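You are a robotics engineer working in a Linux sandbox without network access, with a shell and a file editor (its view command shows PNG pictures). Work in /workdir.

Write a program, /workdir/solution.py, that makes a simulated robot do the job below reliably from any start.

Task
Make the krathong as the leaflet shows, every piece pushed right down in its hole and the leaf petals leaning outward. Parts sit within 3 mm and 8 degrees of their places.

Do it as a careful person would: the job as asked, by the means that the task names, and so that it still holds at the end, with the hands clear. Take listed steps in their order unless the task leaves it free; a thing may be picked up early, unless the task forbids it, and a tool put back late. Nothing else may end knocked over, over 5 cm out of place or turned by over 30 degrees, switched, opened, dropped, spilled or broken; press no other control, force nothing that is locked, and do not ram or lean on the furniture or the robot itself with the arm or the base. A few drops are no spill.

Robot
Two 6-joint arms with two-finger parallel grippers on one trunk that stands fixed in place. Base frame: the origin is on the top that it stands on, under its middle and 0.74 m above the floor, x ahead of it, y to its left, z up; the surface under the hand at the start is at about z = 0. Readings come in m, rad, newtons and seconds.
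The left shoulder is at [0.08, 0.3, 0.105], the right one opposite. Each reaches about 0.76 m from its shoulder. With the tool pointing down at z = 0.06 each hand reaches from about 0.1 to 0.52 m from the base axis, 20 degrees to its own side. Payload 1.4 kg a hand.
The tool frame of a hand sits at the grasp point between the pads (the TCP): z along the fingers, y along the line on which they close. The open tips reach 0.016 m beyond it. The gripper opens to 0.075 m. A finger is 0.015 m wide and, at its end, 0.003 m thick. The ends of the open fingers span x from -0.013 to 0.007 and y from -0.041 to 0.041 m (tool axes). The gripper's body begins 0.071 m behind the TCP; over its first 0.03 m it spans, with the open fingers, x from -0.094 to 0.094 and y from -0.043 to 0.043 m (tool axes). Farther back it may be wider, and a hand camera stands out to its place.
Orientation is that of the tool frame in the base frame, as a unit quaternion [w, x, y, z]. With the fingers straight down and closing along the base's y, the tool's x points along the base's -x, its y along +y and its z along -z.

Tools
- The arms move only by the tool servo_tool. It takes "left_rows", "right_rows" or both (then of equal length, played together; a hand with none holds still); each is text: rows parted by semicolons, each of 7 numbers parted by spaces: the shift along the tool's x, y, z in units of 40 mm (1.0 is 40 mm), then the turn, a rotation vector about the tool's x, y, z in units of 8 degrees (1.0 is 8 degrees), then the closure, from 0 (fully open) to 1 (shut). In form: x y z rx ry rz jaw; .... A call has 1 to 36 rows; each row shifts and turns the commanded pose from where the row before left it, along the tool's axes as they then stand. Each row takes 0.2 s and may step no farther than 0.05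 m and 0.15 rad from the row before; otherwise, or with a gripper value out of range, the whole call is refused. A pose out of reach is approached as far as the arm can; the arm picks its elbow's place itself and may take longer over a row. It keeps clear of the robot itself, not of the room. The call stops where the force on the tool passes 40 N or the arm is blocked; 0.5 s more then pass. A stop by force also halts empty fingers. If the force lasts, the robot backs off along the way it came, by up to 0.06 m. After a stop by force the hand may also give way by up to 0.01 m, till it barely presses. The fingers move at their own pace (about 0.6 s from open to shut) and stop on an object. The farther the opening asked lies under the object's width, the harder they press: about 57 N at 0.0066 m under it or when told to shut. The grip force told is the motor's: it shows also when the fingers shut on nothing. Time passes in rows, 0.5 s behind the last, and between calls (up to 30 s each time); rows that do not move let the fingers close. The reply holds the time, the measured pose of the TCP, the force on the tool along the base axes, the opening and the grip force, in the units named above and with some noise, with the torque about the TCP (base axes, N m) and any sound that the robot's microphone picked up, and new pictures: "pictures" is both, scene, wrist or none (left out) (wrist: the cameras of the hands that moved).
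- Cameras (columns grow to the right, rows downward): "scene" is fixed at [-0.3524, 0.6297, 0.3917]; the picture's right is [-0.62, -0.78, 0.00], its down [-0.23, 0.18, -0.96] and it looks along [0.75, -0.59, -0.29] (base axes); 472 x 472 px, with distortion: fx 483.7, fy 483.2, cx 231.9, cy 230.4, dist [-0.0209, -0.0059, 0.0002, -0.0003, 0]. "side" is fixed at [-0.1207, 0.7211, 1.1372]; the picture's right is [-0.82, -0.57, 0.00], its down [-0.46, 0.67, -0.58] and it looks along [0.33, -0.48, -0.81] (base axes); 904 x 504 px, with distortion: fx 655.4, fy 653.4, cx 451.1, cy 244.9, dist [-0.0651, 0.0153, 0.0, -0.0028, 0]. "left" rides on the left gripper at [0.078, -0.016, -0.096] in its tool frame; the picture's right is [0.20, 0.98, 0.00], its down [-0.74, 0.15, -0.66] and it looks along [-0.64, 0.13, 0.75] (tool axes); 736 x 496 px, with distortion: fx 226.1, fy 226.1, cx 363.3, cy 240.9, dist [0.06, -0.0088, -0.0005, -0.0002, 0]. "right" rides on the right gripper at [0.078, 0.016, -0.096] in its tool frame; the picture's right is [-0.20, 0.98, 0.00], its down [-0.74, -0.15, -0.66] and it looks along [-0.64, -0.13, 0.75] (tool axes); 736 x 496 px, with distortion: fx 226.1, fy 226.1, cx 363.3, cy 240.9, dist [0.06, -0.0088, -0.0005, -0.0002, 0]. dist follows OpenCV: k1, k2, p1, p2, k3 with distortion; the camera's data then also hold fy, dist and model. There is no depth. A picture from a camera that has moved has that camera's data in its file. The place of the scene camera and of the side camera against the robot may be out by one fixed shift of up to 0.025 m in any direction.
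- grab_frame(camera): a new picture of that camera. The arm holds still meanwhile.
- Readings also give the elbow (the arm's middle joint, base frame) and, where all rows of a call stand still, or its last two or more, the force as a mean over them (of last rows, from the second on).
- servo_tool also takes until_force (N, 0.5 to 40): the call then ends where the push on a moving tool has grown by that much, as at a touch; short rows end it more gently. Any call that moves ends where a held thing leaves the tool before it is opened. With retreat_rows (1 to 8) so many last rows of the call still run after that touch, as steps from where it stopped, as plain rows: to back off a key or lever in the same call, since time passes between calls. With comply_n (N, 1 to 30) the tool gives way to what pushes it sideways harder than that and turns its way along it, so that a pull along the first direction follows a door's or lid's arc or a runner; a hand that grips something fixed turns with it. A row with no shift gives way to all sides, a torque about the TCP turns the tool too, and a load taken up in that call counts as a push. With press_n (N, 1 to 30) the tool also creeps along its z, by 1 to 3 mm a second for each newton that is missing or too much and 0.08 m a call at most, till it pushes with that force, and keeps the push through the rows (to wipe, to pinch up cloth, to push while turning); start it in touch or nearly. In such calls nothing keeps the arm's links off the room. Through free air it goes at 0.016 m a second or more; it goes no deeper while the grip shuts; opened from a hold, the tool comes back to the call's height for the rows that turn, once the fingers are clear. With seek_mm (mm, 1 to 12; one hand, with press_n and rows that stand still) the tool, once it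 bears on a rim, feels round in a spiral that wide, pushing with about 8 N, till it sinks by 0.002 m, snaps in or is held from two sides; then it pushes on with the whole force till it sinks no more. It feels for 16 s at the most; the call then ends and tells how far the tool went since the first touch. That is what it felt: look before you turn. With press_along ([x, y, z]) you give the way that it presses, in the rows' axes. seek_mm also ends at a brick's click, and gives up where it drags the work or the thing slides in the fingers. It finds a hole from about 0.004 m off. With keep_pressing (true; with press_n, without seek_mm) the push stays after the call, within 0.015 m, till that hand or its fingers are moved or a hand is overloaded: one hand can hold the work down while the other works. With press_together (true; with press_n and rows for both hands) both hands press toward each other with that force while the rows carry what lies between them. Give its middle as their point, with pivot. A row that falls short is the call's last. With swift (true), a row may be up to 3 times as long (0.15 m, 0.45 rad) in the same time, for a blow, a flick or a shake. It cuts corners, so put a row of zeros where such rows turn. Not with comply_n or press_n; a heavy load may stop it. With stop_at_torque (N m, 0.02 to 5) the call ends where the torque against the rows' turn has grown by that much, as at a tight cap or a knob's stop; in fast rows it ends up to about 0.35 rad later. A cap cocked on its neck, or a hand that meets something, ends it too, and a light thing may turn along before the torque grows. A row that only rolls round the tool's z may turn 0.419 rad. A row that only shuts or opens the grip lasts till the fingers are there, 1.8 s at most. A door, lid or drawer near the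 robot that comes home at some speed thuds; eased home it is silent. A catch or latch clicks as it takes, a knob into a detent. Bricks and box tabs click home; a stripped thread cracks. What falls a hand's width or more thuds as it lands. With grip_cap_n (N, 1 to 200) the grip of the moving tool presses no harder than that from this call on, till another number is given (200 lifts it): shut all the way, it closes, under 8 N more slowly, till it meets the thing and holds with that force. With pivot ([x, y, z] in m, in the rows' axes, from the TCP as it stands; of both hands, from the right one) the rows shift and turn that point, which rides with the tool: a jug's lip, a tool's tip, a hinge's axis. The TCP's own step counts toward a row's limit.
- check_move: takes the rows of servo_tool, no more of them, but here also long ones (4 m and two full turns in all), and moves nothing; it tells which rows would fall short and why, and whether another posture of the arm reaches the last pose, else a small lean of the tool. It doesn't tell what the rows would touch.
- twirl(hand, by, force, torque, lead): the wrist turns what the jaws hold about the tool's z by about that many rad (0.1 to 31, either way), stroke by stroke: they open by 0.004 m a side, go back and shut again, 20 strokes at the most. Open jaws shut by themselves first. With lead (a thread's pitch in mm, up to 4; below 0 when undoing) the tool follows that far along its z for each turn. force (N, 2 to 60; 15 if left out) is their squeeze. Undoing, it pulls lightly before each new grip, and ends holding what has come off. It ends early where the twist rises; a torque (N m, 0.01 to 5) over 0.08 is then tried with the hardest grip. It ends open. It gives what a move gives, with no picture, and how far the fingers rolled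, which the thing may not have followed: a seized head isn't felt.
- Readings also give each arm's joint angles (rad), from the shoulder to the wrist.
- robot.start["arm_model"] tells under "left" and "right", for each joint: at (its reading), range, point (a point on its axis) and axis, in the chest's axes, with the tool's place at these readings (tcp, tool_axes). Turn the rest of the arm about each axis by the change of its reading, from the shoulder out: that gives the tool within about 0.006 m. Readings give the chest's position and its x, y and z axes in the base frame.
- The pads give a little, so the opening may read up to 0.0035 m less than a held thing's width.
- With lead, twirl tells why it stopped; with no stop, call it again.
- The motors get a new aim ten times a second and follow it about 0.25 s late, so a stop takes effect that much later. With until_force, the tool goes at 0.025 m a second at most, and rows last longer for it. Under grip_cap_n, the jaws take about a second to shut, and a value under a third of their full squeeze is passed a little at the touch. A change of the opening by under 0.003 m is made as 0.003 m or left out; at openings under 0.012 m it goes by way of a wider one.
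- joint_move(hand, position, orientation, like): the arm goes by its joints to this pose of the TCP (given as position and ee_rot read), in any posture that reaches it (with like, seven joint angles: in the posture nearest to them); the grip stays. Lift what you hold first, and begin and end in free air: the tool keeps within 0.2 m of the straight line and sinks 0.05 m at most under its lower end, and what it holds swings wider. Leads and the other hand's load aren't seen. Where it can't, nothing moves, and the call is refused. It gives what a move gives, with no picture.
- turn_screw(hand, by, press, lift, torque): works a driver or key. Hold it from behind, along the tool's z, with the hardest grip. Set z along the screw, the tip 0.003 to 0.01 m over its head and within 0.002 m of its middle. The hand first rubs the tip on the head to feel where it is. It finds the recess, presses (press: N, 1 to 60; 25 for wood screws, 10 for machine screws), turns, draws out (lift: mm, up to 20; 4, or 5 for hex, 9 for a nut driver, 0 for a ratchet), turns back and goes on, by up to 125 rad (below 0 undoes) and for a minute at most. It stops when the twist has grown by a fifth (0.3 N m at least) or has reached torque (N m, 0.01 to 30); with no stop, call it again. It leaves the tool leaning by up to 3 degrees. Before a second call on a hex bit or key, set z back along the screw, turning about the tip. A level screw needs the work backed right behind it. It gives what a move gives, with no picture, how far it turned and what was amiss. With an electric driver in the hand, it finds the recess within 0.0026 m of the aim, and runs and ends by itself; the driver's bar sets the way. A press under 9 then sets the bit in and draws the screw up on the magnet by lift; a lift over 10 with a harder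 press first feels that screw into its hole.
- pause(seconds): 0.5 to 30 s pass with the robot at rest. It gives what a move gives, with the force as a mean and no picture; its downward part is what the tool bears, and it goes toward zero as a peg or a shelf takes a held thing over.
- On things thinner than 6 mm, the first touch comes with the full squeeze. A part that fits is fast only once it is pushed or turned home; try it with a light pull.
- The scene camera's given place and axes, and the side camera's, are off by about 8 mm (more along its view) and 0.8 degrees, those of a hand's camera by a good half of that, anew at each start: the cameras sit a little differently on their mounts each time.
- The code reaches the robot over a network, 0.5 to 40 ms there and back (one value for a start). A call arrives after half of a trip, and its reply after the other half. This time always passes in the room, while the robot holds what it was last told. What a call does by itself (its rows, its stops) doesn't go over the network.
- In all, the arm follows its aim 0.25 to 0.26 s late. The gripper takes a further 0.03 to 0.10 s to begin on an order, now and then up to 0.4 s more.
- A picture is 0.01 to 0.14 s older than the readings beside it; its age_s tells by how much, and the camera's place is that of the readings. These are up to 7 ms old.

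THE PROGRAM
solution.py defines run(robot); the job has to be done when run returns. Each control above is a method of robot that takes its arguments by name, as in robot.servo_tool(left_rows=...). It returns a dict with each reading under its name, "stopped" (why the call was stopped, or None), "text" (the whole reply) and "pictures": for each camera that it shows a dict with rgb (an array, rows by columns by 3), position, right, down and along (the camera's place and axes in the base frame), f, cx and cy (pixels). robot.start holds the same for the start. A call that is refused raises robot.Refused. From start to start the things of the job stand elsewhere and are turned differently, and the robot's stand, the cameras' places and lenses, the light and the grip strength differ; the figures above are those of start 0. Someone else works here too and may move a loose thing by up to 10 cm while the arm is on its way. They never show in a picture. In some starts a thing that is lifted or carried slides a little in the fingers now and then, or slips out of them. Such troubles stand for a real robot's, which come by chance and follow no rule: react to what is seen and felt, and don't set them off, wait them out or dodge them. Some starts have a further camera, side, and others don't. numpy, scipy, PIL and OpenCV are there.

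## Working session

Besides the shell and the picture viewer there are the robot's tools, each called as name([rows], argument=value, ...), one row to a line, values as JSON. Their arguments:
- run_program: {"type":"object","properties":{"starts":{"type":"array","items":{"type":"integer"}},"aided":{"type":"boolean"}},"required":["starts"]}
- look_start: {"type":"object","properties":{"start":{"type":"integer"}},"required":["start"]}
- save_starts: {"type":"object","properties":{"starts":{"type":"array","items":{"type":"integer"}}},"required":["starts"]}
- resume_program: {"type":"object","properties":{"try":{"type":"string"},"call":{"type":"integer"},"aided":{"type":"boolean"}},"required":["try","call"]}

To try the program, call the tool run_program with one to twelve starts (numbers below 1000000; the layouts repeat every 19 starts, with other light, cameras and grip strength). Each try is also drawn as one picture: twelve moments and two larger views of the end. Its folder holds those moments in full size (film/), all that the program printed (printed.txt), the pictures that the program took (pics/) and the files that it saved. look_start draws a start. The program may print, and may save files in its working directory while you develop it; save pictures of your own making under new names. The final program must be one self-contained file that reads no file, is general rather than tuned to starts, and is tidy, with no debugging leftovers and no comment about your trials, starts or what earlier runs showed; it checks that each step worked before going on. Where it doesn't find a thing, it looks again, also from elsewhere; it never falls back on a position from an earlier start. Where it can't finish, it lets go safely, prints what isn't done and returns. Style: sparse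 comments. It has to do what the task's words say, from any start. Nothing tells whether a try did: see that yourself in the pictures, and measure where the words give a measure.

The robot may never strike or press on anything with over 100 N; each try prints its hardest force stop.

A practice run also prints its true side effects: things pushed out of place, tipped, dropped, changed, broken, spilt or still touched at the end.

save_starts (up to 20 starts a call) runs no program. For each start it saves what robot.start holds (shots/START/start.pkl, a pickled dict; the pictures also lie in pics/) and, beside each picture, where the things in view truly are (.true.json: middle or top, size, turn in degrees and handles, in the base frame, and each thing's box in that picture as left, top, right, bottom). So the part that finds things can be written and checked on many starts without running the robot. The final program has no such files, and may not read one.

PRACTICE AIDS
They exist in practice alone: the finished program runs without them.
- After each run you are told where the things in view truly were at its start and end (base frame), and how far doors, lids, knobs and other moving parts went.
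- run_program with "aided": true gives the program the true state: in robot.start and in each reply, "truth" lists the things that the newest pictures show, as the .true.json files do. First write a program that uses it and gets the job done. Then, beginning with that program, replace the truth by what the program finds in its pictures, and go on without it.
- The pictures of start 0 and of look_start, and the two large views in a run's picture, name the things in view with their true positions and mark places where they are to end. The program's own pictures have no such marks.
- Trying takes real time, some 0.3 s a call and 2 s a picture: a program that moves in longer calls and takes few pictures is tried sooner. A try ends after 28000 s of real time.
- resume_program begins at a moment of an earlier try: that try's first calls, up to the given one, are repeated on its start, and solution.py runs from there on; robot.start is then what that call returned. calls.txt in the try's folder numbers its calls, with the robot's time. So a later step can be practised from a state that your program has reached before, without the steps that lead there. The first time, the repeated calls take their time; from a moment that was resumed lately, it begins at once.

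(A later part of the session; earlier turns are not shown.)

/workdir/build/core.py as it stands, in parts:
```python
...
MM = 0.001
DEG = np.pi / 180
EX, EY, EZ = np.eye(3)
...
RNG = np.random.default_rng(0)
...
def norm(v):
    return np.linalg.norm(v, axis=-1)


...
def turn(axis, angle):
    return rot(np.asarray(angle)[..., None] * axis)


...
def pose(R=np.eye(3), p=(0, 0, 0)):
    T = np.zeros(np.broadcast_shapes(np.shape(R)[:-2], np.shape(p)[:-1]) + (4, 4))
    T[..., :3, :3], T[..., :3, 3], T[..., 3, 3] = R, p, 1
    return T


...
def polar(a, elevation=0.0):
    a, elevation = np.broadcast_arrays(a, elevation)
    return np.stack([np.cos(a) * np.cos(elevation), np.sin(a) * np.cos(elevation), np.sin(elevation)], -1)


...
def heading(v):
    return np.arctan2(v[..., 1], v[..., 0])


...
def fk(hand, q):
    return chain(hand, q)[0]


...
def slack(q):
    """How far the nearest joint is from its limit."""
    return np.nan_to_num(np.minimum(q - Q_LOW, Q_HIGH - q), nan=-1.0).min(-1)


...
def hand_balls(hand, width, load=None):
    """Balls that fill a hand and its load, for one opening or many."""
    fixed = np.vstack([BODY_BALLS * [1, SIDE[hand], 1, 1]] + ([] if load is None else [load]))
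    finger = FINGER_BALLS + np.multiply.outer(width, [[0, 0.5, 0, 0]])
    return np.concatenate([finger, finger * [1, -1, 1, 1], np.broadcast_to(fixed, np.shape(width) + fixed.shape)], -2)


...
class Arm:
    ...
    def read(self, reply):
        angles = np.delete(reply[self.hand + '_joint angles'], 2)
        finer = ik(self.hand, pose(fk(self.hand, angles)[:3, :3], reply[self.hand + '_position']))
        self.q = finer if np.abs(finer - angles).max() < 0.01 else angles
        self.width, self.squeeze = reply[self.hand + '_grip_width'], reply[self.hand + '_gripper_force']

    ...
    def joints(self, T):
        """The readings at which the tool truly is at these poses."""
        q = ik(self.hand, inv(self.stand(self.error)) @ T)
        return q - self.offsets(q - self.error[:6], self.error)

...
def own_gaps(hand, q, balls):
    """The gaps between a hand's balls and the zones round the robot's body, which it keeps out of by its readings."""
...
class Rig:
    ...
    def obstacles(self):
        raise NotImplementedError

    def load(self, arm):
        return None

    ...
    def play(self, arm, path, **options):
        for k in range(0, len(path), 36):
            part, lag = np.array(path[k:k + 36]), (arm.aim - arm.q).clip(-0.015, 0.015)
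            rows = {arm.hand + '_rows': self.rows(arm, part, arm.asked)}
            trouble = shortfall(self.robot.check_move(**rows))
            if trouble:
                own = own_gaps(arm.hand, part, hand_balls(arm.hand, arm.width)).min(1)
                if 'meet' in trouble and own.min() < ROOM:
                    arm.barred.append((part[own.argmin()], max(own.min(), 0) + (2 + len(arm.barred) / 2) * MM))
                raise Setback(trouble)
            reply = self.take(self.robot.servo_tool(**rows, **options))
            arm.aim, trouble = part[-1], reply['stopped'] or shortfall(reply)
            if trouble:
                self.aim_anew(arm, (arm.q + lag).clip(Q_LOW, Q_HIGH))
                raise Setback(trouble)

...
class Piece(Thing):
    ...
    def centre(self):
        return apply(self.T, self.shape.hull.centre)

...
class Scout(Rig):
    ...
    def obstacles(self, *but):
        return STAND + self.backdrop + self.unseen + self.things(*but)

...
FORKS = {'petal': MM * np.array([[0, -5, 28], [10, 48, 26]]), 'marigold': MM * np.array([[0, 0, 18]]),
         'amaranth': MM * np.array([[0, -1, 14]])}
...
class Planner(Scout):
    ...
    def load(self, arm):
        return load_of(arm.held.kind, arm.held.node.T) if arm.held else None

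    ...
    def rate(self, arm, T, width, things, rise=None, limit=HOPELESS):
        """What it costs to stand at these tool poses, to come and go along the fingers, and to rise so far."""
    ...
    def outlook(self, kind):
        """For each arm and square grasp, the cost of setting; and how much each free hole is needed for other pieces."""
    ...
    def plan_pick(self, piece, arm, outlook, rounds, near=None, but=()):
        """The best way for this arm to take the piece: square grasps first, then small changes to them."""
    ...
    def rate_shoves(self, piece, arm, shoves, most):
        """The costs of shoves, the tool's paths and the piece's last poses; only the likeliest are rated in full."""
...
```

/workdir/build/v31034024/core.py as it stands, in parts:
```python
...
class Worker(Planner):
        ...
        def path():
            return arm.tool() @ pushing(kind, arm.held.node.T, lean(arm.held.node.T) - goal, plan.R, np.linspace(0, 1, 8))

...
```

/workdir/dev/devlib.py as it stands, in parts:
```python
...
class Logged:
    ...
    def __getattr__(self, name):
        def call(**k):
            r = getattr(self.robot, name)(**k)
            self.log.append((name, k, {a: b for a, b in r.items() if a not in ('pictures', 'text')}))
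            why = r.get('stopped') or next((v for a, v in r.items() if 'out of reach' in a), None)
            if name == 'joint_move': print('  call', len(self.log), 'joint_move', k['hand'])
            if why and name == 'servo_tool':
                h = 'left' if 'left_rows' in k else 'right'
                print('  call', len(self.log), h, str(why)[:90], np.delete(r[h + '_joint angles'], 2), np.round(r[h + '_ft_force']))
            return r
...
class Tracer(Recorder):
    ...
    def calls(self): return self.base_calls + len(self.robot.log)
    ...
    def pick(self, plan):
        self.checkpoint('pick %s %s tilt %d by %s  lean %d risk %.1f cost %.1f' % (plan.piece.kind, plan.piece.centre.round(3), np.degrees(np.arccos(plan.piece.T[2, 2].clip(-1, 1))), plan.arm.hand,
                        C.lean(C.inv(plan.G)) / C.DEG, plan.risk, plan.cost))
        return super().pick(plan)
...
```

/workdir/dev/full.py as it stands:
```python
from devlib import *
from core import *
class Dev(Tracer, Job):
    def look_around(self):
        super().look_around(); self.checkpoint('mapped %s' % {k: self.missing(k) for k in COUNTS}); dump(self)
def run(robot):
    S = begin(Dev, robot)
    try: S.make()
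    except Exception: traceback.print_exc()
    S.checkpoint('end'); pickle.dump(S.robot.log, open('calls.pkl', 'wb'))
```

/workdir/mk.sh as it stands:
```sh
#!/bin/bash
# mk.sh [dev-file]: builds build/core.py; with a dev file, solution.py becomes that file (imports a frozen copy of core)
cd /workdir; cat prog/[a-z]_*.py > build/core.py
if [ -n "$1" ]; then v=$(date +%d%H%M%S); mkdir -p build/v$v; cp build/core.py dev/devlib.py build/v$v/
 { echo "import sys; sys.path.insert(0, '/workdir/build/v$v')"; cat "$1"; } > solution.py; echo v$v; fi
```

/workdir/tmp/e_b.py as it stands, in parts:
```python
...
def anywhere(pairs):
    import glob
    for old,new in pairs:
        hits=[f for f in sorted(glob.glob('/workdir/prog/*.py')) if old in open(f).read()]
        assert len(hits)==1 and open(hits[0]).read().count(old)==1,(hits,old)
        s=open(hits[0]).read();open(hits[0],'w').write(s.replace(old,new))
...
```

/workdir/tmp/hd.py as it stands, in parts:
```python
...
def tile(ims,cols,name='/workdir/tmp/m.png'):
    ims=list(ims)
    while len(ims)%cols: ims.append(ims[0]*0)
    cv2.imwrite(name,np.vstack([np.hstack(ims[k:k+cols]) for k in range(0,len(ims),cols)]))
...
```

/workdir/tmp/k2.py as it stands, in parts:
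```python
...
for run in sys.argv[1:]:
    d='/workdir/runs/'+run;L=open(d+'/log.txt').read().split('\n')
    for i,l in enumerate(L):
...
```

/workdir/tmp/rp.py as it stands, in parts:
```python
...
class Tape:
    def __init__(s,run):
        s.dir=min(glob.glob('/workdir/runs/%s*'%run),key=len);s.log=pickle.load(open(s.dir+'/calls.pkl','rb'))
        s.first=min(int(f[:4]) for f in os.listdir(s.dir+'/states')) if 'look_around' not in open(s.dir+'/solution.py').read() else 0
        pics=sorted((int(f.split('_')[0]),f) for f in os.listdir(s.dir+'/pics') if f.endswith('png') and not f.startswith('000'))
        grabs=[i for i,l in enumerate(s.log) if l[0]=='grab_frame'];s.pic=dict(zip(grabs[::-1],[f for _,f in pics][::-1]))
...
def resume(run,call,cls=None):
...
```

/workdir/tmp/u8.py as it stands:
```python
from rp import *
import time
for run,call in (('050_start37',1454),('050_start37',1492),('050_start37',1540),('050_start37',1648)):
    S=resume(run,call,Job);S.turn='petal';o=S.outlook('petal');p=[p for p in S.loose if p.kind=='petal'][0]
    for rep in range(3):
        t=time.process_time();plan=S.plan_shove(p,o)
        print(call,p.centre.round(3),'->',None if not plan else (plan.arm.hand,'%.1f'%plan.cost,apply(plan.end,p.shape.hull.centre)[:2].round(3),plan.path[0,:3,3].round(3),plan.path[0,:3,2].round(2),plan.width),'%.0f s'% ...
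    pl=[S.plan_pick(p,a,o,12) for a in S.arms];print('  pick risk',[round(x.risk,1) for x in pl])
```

```bash
cd /workdir/tmp; cat > u9.py <<'EOF'
from rp import *
import time,core
run,call=sys.argv[1],int(sys.argv[2])
S=resume(run,call,Job);S.turn='petal';o=S.outlook('petal');p=min([p for p in S.loose if p.kind=='petal'],key=lambda p:p.centre[0]);print(p.T,S.left.barred)
low, high = np.array([(-0.6, 0.02, -3 * MM, -1.1, -0.4, 0), (0.6, 0.2, 3 * MM, 1.1, 0.4, 7 * MM)])
for arm in S.arms:
  for f in FORKS['petal']:
    for face in(-1,1):
      for lo in (.03,.1):
        low[1]=lo;count=3000
        shoves=np.c_[np.tile(f,(count,1)),np.full(count,face),RNG.uniform(low,high,(count,6))]
        cost,paths,places=S.rate_shoves(p,arm,shoves,400)
        for scale in np.geomspace(0.15,0.02,12):
            shoves=np.repeat(shoves[np.argsort(cost)[:16]],12,0)
            moves=scale*(high-low)*RNG.normal(size=(len(shoves),6))*(np.arange(len(shoves))%12>0)[:,None]
            shoves[:,4:]=(shoves[:,4:]+moves).clip(low,high);cost,paths,places=S.rate_shoves(p,arm,shoves,len(shoves))
        k=cost.argmin()
        if cost[k]>60: print(arm.hand,f[1],face,'no',cost[k]);continue
        r=S.rate(arm,paths[k],shoves[k,2],S.obstacles(p),limit=200);q=arm.joints(paths[k])
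        moved=Piece('petal',places[k]);risk=[S.plan_pick(moved,a,o,0,but=[p]).risk for a in S.arms]
        print(arm.hand,f[1],face,'cost %.1f'%cost[k],shoves[k,4:]*[1,1e3,1e3,1,1,1e3],'rate',r.round(1),'own',(1e3*own_gaps(arm.hand,q,hand_balls(arm.hand,shoves[k,2])).min(1)).round(0),'slack',slack(q).round(2),'end',moved.centre[:2].round(3),'risk',np.round(risk,1))
EOF
python u9.py 050_start37 1454
```

```text
[[-0.98  0.15  0.17  0.13]
 [-0.19 -0.17 -0.97  0.34]
 [-0.11 -0.97  0.2   0.01]
 [ 0.    0.    0.    1.  ]] []
left -0.005 -1 cost 10.9 [ 0.14 30.   -0.54 -0.11 -0.38  0.  ] rate [3.2 3.1 3.1 3.2] own [1. 1. 2. 2.] slack [0.3  0.32 0.33 0.34] end [0.15 0.28] risk [34.5 53.4]
left -0.005 -1 cost 19.5 [ -0.08 101.45   3.    -0.32  -0.4    0.  ] rate [7.7 7.1 6.7 7.9] own [-1.  1.  1. 12.] slack [0.04 0.26 0.32 0.39] end [0.14 0.21] risk [21.9 11.7]
left -0.005 1 cost 10.4 [ 0.09 30.21 -0.08 -0.02 -0.4   0.  ] rate [1.6 1.9 2.2 2.5] own [8. 2. 1. 1.] slack [0.37 0.35 0.34 0.34] end [0.15 0.28] risk [38.3 60.4]
left -0.005 1 cost 12.1 [ -0.08 100.     2.74   0.    -0.4    0.04] rate [1.9 5.5 4.4 5.5] own [12. -0.  0.  1.] slack [0.38 0.34 0.32 0.32] end [0.14 0.21] risk [21.6 11.7]
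left 0.048 -1 cost 6.5 [ -0.15 111.14   0.19  -0.1    0.37   0.33] rate [1.6 1.3 1.1 1.6] own [ 2.  3. 18. 27.] slack [0.31 0.35 0.41 0.47] end [0.14 0.42] risk [2.3 inf]
left 0.048 -1 cost 6.8 [ -0.16 116.38   0.2   -0.21   0.37   0.01] rate [1.6 1.5 1.3 0.7] own [ 2.  1. 14. 29.] slack [0.28 0.33 0.41 0.49] end [0.14 0.42] risk [1.4 inf]
left 0.048 1 cost 6.4 [ -0.15 114.13   0.49   0.02   0.37   0.61] rate [1.3 1.6 1.7 1.6] own [7. 2. 1. 2.] slack [0.37 0.33 0.33 0.12] end [0.14 0.42] risk [3.6 inf]
left 0.048 1 cost 6.4 [ -0.16 109.32   1.34   0.02   0.38   0.97] rate [1.3 1.6 1.7 1.7] own [6. 2. 1. 1.] slack [0.37 0.33 0.32 0.14] end [0.14 0.42] risk [1.9 inf]
right -0.005 -1 no 111.92967553629377
right -0.005 -1 no 125.62729650957975
right -0.005 1 cost 39.7 [ -0.26 179.36   1.71   0.8   -0.4    1.05] rate [22.9 13.3 12.5 12.4] own [-4. -2. 14. 35.] slack [0.1  0.8  0.78 0.76] end [0.11 0.13] risk [1.  0.9]
right -0.005 1 cost 34.7 [ -0.27 150.24   2.39   0.79  -0.4    2.23] rate [20.1 18.1 16.4 16.3] own [-4. -4. 15. 12.] slack [0.05 0.77 0.8  0.78] end [0.12 0.16] risk [1.  1.1]
right 0.048 -1 cost 12.7 [-0.22 30.    1.6  -0.71  0.31  0.  ] rate [3.3 4.1 4.5 4.9] own [3. 1. 1. 0.] slack [0.68 0.51 0.4  0.26] end [0.14 0.34] risk [36.2  inf]
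right 0.048 -1 cost 44.1 [ -0.55 100.    -1.32  -0.86   0.26   2.93] rate [19.8 35.1 35.2 38.5] own [-0. -4. -3.  9.] slack [1.12 0.84 0.55 0.04] end [0.18 0.4 ] risk [1.1 inf]
right 0.048 1 cost 58.2 [ 0.53 30.   -0.94 -0.44 -0.08  1.82] rate [33.  25.  24.  32.6] own [25. 13.  4. -5.] slack [-0.15 -0.18 -0.2  -0.21] end [0.11 0.33] risk [inf inf]
right 0.048 1 no inf
```

```bash
cd /workdir/tmp; cat > v1.py <<'EOF'
from rp import *
for run in sorted(glob.glob('/workdir/runs/04[68]_*')+glob.glob('/workdir/runs/050_*')):
    if not os.path.exists(run+'/log.txt') or not os.path.exists(run+'/calls.pkl'): continue
    lines=open(run+'/log.txt').read().split('\n');L=None;n=0
    for i,l in enumerate(lines):
        if '== shove' in l:
            n+=1
            if n>4: break
            L=L or pickle.load(open(run+'/calls.pkl','rb'));c=int(l.split()[0]);hand='left' if 'by left' in l else 'right'
            nxt=next(x for x in lines[i+1:] if ' == ' in x);e=int(nxt.split()[0])
            R=[r for nm,k,r in L[c:e] if nm=='servo_tool' and hand+'_rows' in k];low=min(R,key=lambda r:r[hand+'_position'][2])
            T=fk(hand,np.delete(low[hand+'_joint angles'],2))
            bad=[x for x in lines[i+1:lines.index(nxt)] if '!!' in x]
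            print(run[-11:],l.split('==')[1].split('(')[0],'w%.0f roll %.0f'%(low[hand+'_grip_width']*1e3,np.degrees(np.arcsin(T[2,1]))),'F%.0f'%max(norm(np.array(r[hand+'_ft_force'])) for r in R),'->',nxt.split('==')[1].split('(')[0][:62],'!!'*len(bad))
EOF
python v1.py
```

```text
046_start26  shove [0.4  0.21 0.02] by left to [0.41 0.2 ] cost 15.9  w28 roll -3 F4 ->  shove [0.4  0.23 0.02] by left to [0.41 0.39] cost 3.1  
046_start26  shove [0.4  0.23 0.02] by left to [0.41 0.39] cost 3.1  w28 roll 3 F5 ->  pick petal [0.41 0.42 0.01] tilt 116 by left  lean -123 risk  
046_start30  shove [0.12 0.24 0.  ] by left to [0.11 0.13] cost 5.1  w26 roll -10 F5 ->  pick petal [0.11 0.16 0.  ] tilt 77 by right  lean -101 risk  
046_start30  shove [0.17 0.25 0.01] by left to [0.16 0.11] cost 3.5  w28 roll -33 F2 ->  shove [0.17 0.25 0.01] by left to [0.15 0.2 ] cost 3.2  !!
046_start30  shove [0.17 0.25 0.01] by left to [0.15 0.2 ] cost 3.2  w28 roll -3 F2 ->  shove [0.17 0.25 0.01] by left to [0.16 0.43] cost 3.6  !!
046_start30  shove [0.17 0.25 0.01] by left to [0.16 0.43] cost 3.6  w25 roll 3 F11 ->  pick petal [0.16 0.34 0.01] tilt 77 by left  lean -100 risk 4 !!
048_start32  shove [0.3  0.06 0.01] by left to [0.26 0.06] cost 19.7  w28 roll -14 F6 ->  pick petal [0.26 0.03 0.  ] tilt 76 by left  lean 100 risk 1. 
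048_start32  shove [0.35 0.2  0.01] by left to [0.36 0.39] cost 3.2  w26 roll -5 F4 ->  pick petal [0.36 0.37 0.01] tilt 64 by left  lean -57 risk 0. 
048_start38  shove [0.2  0.26 0.01] by left to [0.19 0.25] cost 2.2  w28 roll -4 F4 ->  pick petal [0.18 0.21 0.01] tilt 85 by right  lean 41 risk 2. 
048_start39  shove [0.47 0.31 0.02] by left to [0.48 0.3 ] cost 2.6  w28 roll -1 F7 ->  pick petal [0.49 0.27 0.02] tilt 109 by left  lean -121 risk  
048_start39  shove [0.38 0.29 0.02] by left to [0.4  0.48] cost 4.3  w26 roll 1 F5 ->  shove [0.38 0.3  0.02] by left to [0.39 0.16] cost 5.3  !!
048_start39  shove [0.38 0.3  0.02] by left to [0.39 0.16] cost 5.3  w26 roll -10 F4 ->  pick petal [0.4  0.15 0.02] tilt 107 by left  lean -142 risk  
048_start41  shove [0.14 0.37 0.  ] by left to [0.15 0.39] cost 8.7  w28 roll -18 F16 ->  pick petal [0.14 0.42 0.  ] tilt 77 by left  lean 78 risk 1.5 
050_start33  shove [0.43 0.55 0.02] by left to [0.34 0.59] cost 5.5  w26 roll 6 F8 ->  pick petal [0.39 0.58 0.01] tilt 107 by left  lean 85 risk 2. 
050_start35  shove [0.4  0.34 0.02] by left to [0.4  0.35] cost 1.7  w28 roll -1 F3 ->  pick petal [0.39 0.38 0.01] tilt 110 by left  lean -137 risk  
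050_start36  shove [0.33 0.34 0.02] by left to [0.33 0.2 ] cost 2.9  w28 roll -2 F4 ->  pick petal [0.33 0.17 0.01] tilt 117 by left  lean 125 risk 0 
050_start37  shove [0.33 0.34 0.02] by left to [0.33 0.41] cost 2.2  w28 roll -1 F4 ->  pick petal [0.33 0.43 0.01] tilt 112 by left  lean -122 risk  
050_start37  shove [0.14 0.31 0.  ] by left to [0.14 0.45] cost 14.7  w25 roll -18 F25 ->  shove [0.14 0.31 0.  ] by left to [0.12 0.46] cost 10.2  !!
050_start37  shove [0.14 0.31 0.  ] by left to [0.12 0.46] cost 10.2  w26 roll 20 F6 ->  shove [0.12 0.35 0.  ] by left to [0.09 0.46] cost 11.0  !!
050_start37  shove [0.12 0.35 0.  ] by left to [0.09 0.46] cost 11.0  w26 roll -22 F3 ->  shove [0.12 0.35 0.  ] by left to [0.1  0.45] cost 14.9  !!
050_start57  shove [0.2  0.26 0.01] by left to [0.19 0.24] cost 2.3  w28 roll -3 F3 ->  pick petal [0.18 0.2  0.01] tilt 84 by left  lean -68 risk 1. 
```

```bash
cd /workdir; cat > tmp/e_d.py <<'EOF'
from e_b import anywhere
anywhere([
("""FORKS = {'petal': MM * np.array([[0, -5, 28], [10, 48, 26]]), 'marigold': MM * np.array([[0, 0, 18]]),
         'amaranth': MM * np.array([[0, -1, 14]])}
""","""FORKS = {'petal': MM * np.array([[0, -5, 28], [10, 48, 26], [20, 74, 4]]), 'marigold': MM * np.array([[0, 0, 18]]),
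         'amaranth': MM * np.array([[0, -1, 14]])}
"""),
("""        ways = polar(heading(piece.T[:, 2]) + np.pi * (forks[:, 1] > 0.03) + bend)
""","""        # A fork turns the piece its own way; pushed at its bud, a petal swerves the other way, more and more.
        point, gone = forks[:, 2] < 10 * MM, np.outer(np.linspace(0, 1, 7), length)
        bend, growth = bend * (1 - 0.6 * point), point * np.exp(gone / 0.065)
        turns = turn(EZ, bend - 2 * np.arctan(np.tan(bend / 2) * growth))
        ways = polar(heading(piece.T[:, 2]) + np.pi * (forks[:, 1] > 0.03) + bend)
"""),
("""        spots = (contact + aside[:, None] * across)[:, None] + np.outer(length, np.linspace(0, 1, 7))[..., None] * ways[:, None]
        places = (pose(turn(EZ, bend), spots.swapaxes(0, 1)) @ pose(p=-contact) @ piece.T).swapaxes(0, 1)
""","""        spots = (contact + aside[:, None] * across)[:, None] + gone.T[..., None] * ways[:, None]
        places = (pose(turns, spots.swapaxes(0, 1)) @ pose(p=-contact) @ piece.T).swapaxes(0, 1)
"""),
("""                + 8 * length + 2 * np.exp(-sink / (2 * MM)) + (aside / (5 * MM)) ** 2
                + (bend / (25 * DEG)) ** 2 + (roll / (15 * DEG)) ** 2 + (pitch / (60 * DEG)) ** 2)
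""","""                + 8 * length + 2 * np.exp(-sink / (2 * MM)) + (1 + 8 * point) * (aside / (5 * MM)) ** 2
                + 0.3 * growth[-1] + 60 * point * contact[:, 2] + (roll * forks[:, 2] / (5 * MM)) ** 2
                + (bend / (25 * DEG)) ** 2 + (roll / (40 * DEG)) ** 2 + (pitch / (60 * DEG)) ** 2)
"""),
("""-1.1, -0.4, 0), (0.6, 0.2, 3 * MM, 1.1, 0.4, 7 * MM)])""","""-1.1, -0.6, 0), (0.6, 0.2, 3 * MM, 1.1, 0.6, 7 * MM)])"""),
("""np.geomspace(0.15, 0.04, 6):""","""np.geomspace(0.15, 0.02, 12):"""),
])
EOF
cd tmp; python e_d.py; cd ..; ./mk.sh; cd tmp; sed -i "s/plan.width),/round(plan.width*1e3),'turn %.0f'%np.degrees(heading(plan.end[:,2])-heading(p.T[:,2]))),/" u8.py; python u8.py
```

```text
1454 [0.14 0.31 0.  ] -> ('left', '9.1', array([0.12, 0.43]), array([0.15, 0.26, 0.02]), array([-0.39, -0.11, -0.92]), 4, 'turn -4') 9 s
1454 [0.14 0.31 0.  ] -> ('left', '10.2', array([0.13, 0.43]), array([0.14, 0.28, 0.02]), array([-0.38,  0.12, -0.92]), 26, 'turn -7') 8 s
1454 [0.14 0.31 0.  ] -> ('left', '11.8', array([0.11, 0.44]), array([0.15, 0.26, 0.01]), array([-0.41, -0.06, -0.91]), 4, 'turn -2') 9 s
  pick risk [np.float64(inf), np.float64(inf)]
1492 [0.14 0.31 0.  ] -> ('left', '11.2', array([0.12, 0.42]), array([0.15, 0.26, 0.02]), array([-0.41, -0.05, -0.91]), 4, 'turn 0') 9 s
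1492 [0.14 0.31 0.  ] -> ('left', '20.0', array([0.12, 0.41]), array([0.15, 0.26, 0.01]), array([-0.37, -0.07, -0.93]), 4, 'turn -3') 8 s
1492 [0.14 0.31 0.  ] -> ('left', '11.6', array([0.12, 0.42]), array([0.15, 0.26, 0.01]), array([-0.37, -0.06, -0.93]), 4, 'turn -1') 8 s
  pick risk [np.float64(inf), np.float64(inf)]
1540 [0.12 0.35 0.  ] -> None 7 s
1540 [0.12 0.35 0.  ] -> ('left', '11.7', array([0.14, 0.42]), array([0.14, 0.32, 0.02]), array([-0.44,  0.09, -0.89]), 26, 'turn -25') 7 s
1540 [0.12 0.35 0.  ] -> ('left', '12.8', array([0.12, 0.41]), array([0.14, 0.32, 0.02]), array([-0.43, -0.09, -0.9 ]), 26, 'turn -13') 7 s
  pick risk [np.float64(35.4), np.float64(inf)]
1648 [0.12 0.35 0.  ] -> ('left', '9.6', array([0.09, 0.43]), array([0.15, 0.3 , 0.02]), array([-0.44, -0.14, -0.89]), 4, 'turn 4') 8 s
1648 [0.12 0.35 0.  ] -> ('left', '9.6', array([0.09, 0.43]), array([0.15, 0.3 , 0.02]), array([-0.41, -0.16, -0.9 ]), 4, 'turn -7') 10 s
1648 [0.12 0.35 0.  ] -> ('left', '11.3', array([0.11, 0.46]), array([0.14, 0.31, 0.02]), array([-0.46,  0.32, -0.83]), 26, 'turn -13') 9 s
  pick risk [np.float64(30.5), np.float64(inf)]
```

```bash
cd /workdir && ls prog && wc -l prog/*.py && cat mkself.sh && free -m && df -h /workdir | tail -1
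```

```text
a_kin.py
b_fit.py
c_model.py
d_rig.py
e_see.py
f_find.py
g_scout.py
h_plan.py
i_work.py
j_job.py
   183 prog/a_kin.py
   351 prog/b_fit.py
   140 prog/c_model.py
   370 prog/d_rig.py
   172 prog/e_see.py
   245 prog/f_find.py
   242 prog/g_scout.py
   487 prog/h_plan.py
   404 prog/i_work.py
   131 prog/j_job.py
  2725 total
#!/bin/bash
# self-contained dev build: the program plus the tracer
cd /workdir; ./mk.sh
{ cat build/core.py; echo; echo "C = SimpleNamespace(**globals())"; grep -v "^import core as C" dev/devlib.py; grep -v "^from \(devlib\|core\)" dev/full.py; } > solution.py
python -c "import ast;ast.parse(open('solution.py').read())" && python -c "import solution" && echo ok
               total        used        free      shared  buff/cache   available
Mem:            3984         348        3656          13         207        3636
Swap:              0           0           0
/dev/vda        252G   20G   63G  24% /
```

```bash
cd /workdir && ./mkself.sh && rm -rf prog_051 && cp -r prog prog_051 && (nohup sh -c 'while true; do echo $(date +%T) $(free -m | sed -n 2p); sleep 60; done' > /workdir/tmp/mem.log 2>&1 &) ; wc -c build/core.py
```

```text
ok
136691 build/core.py
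```

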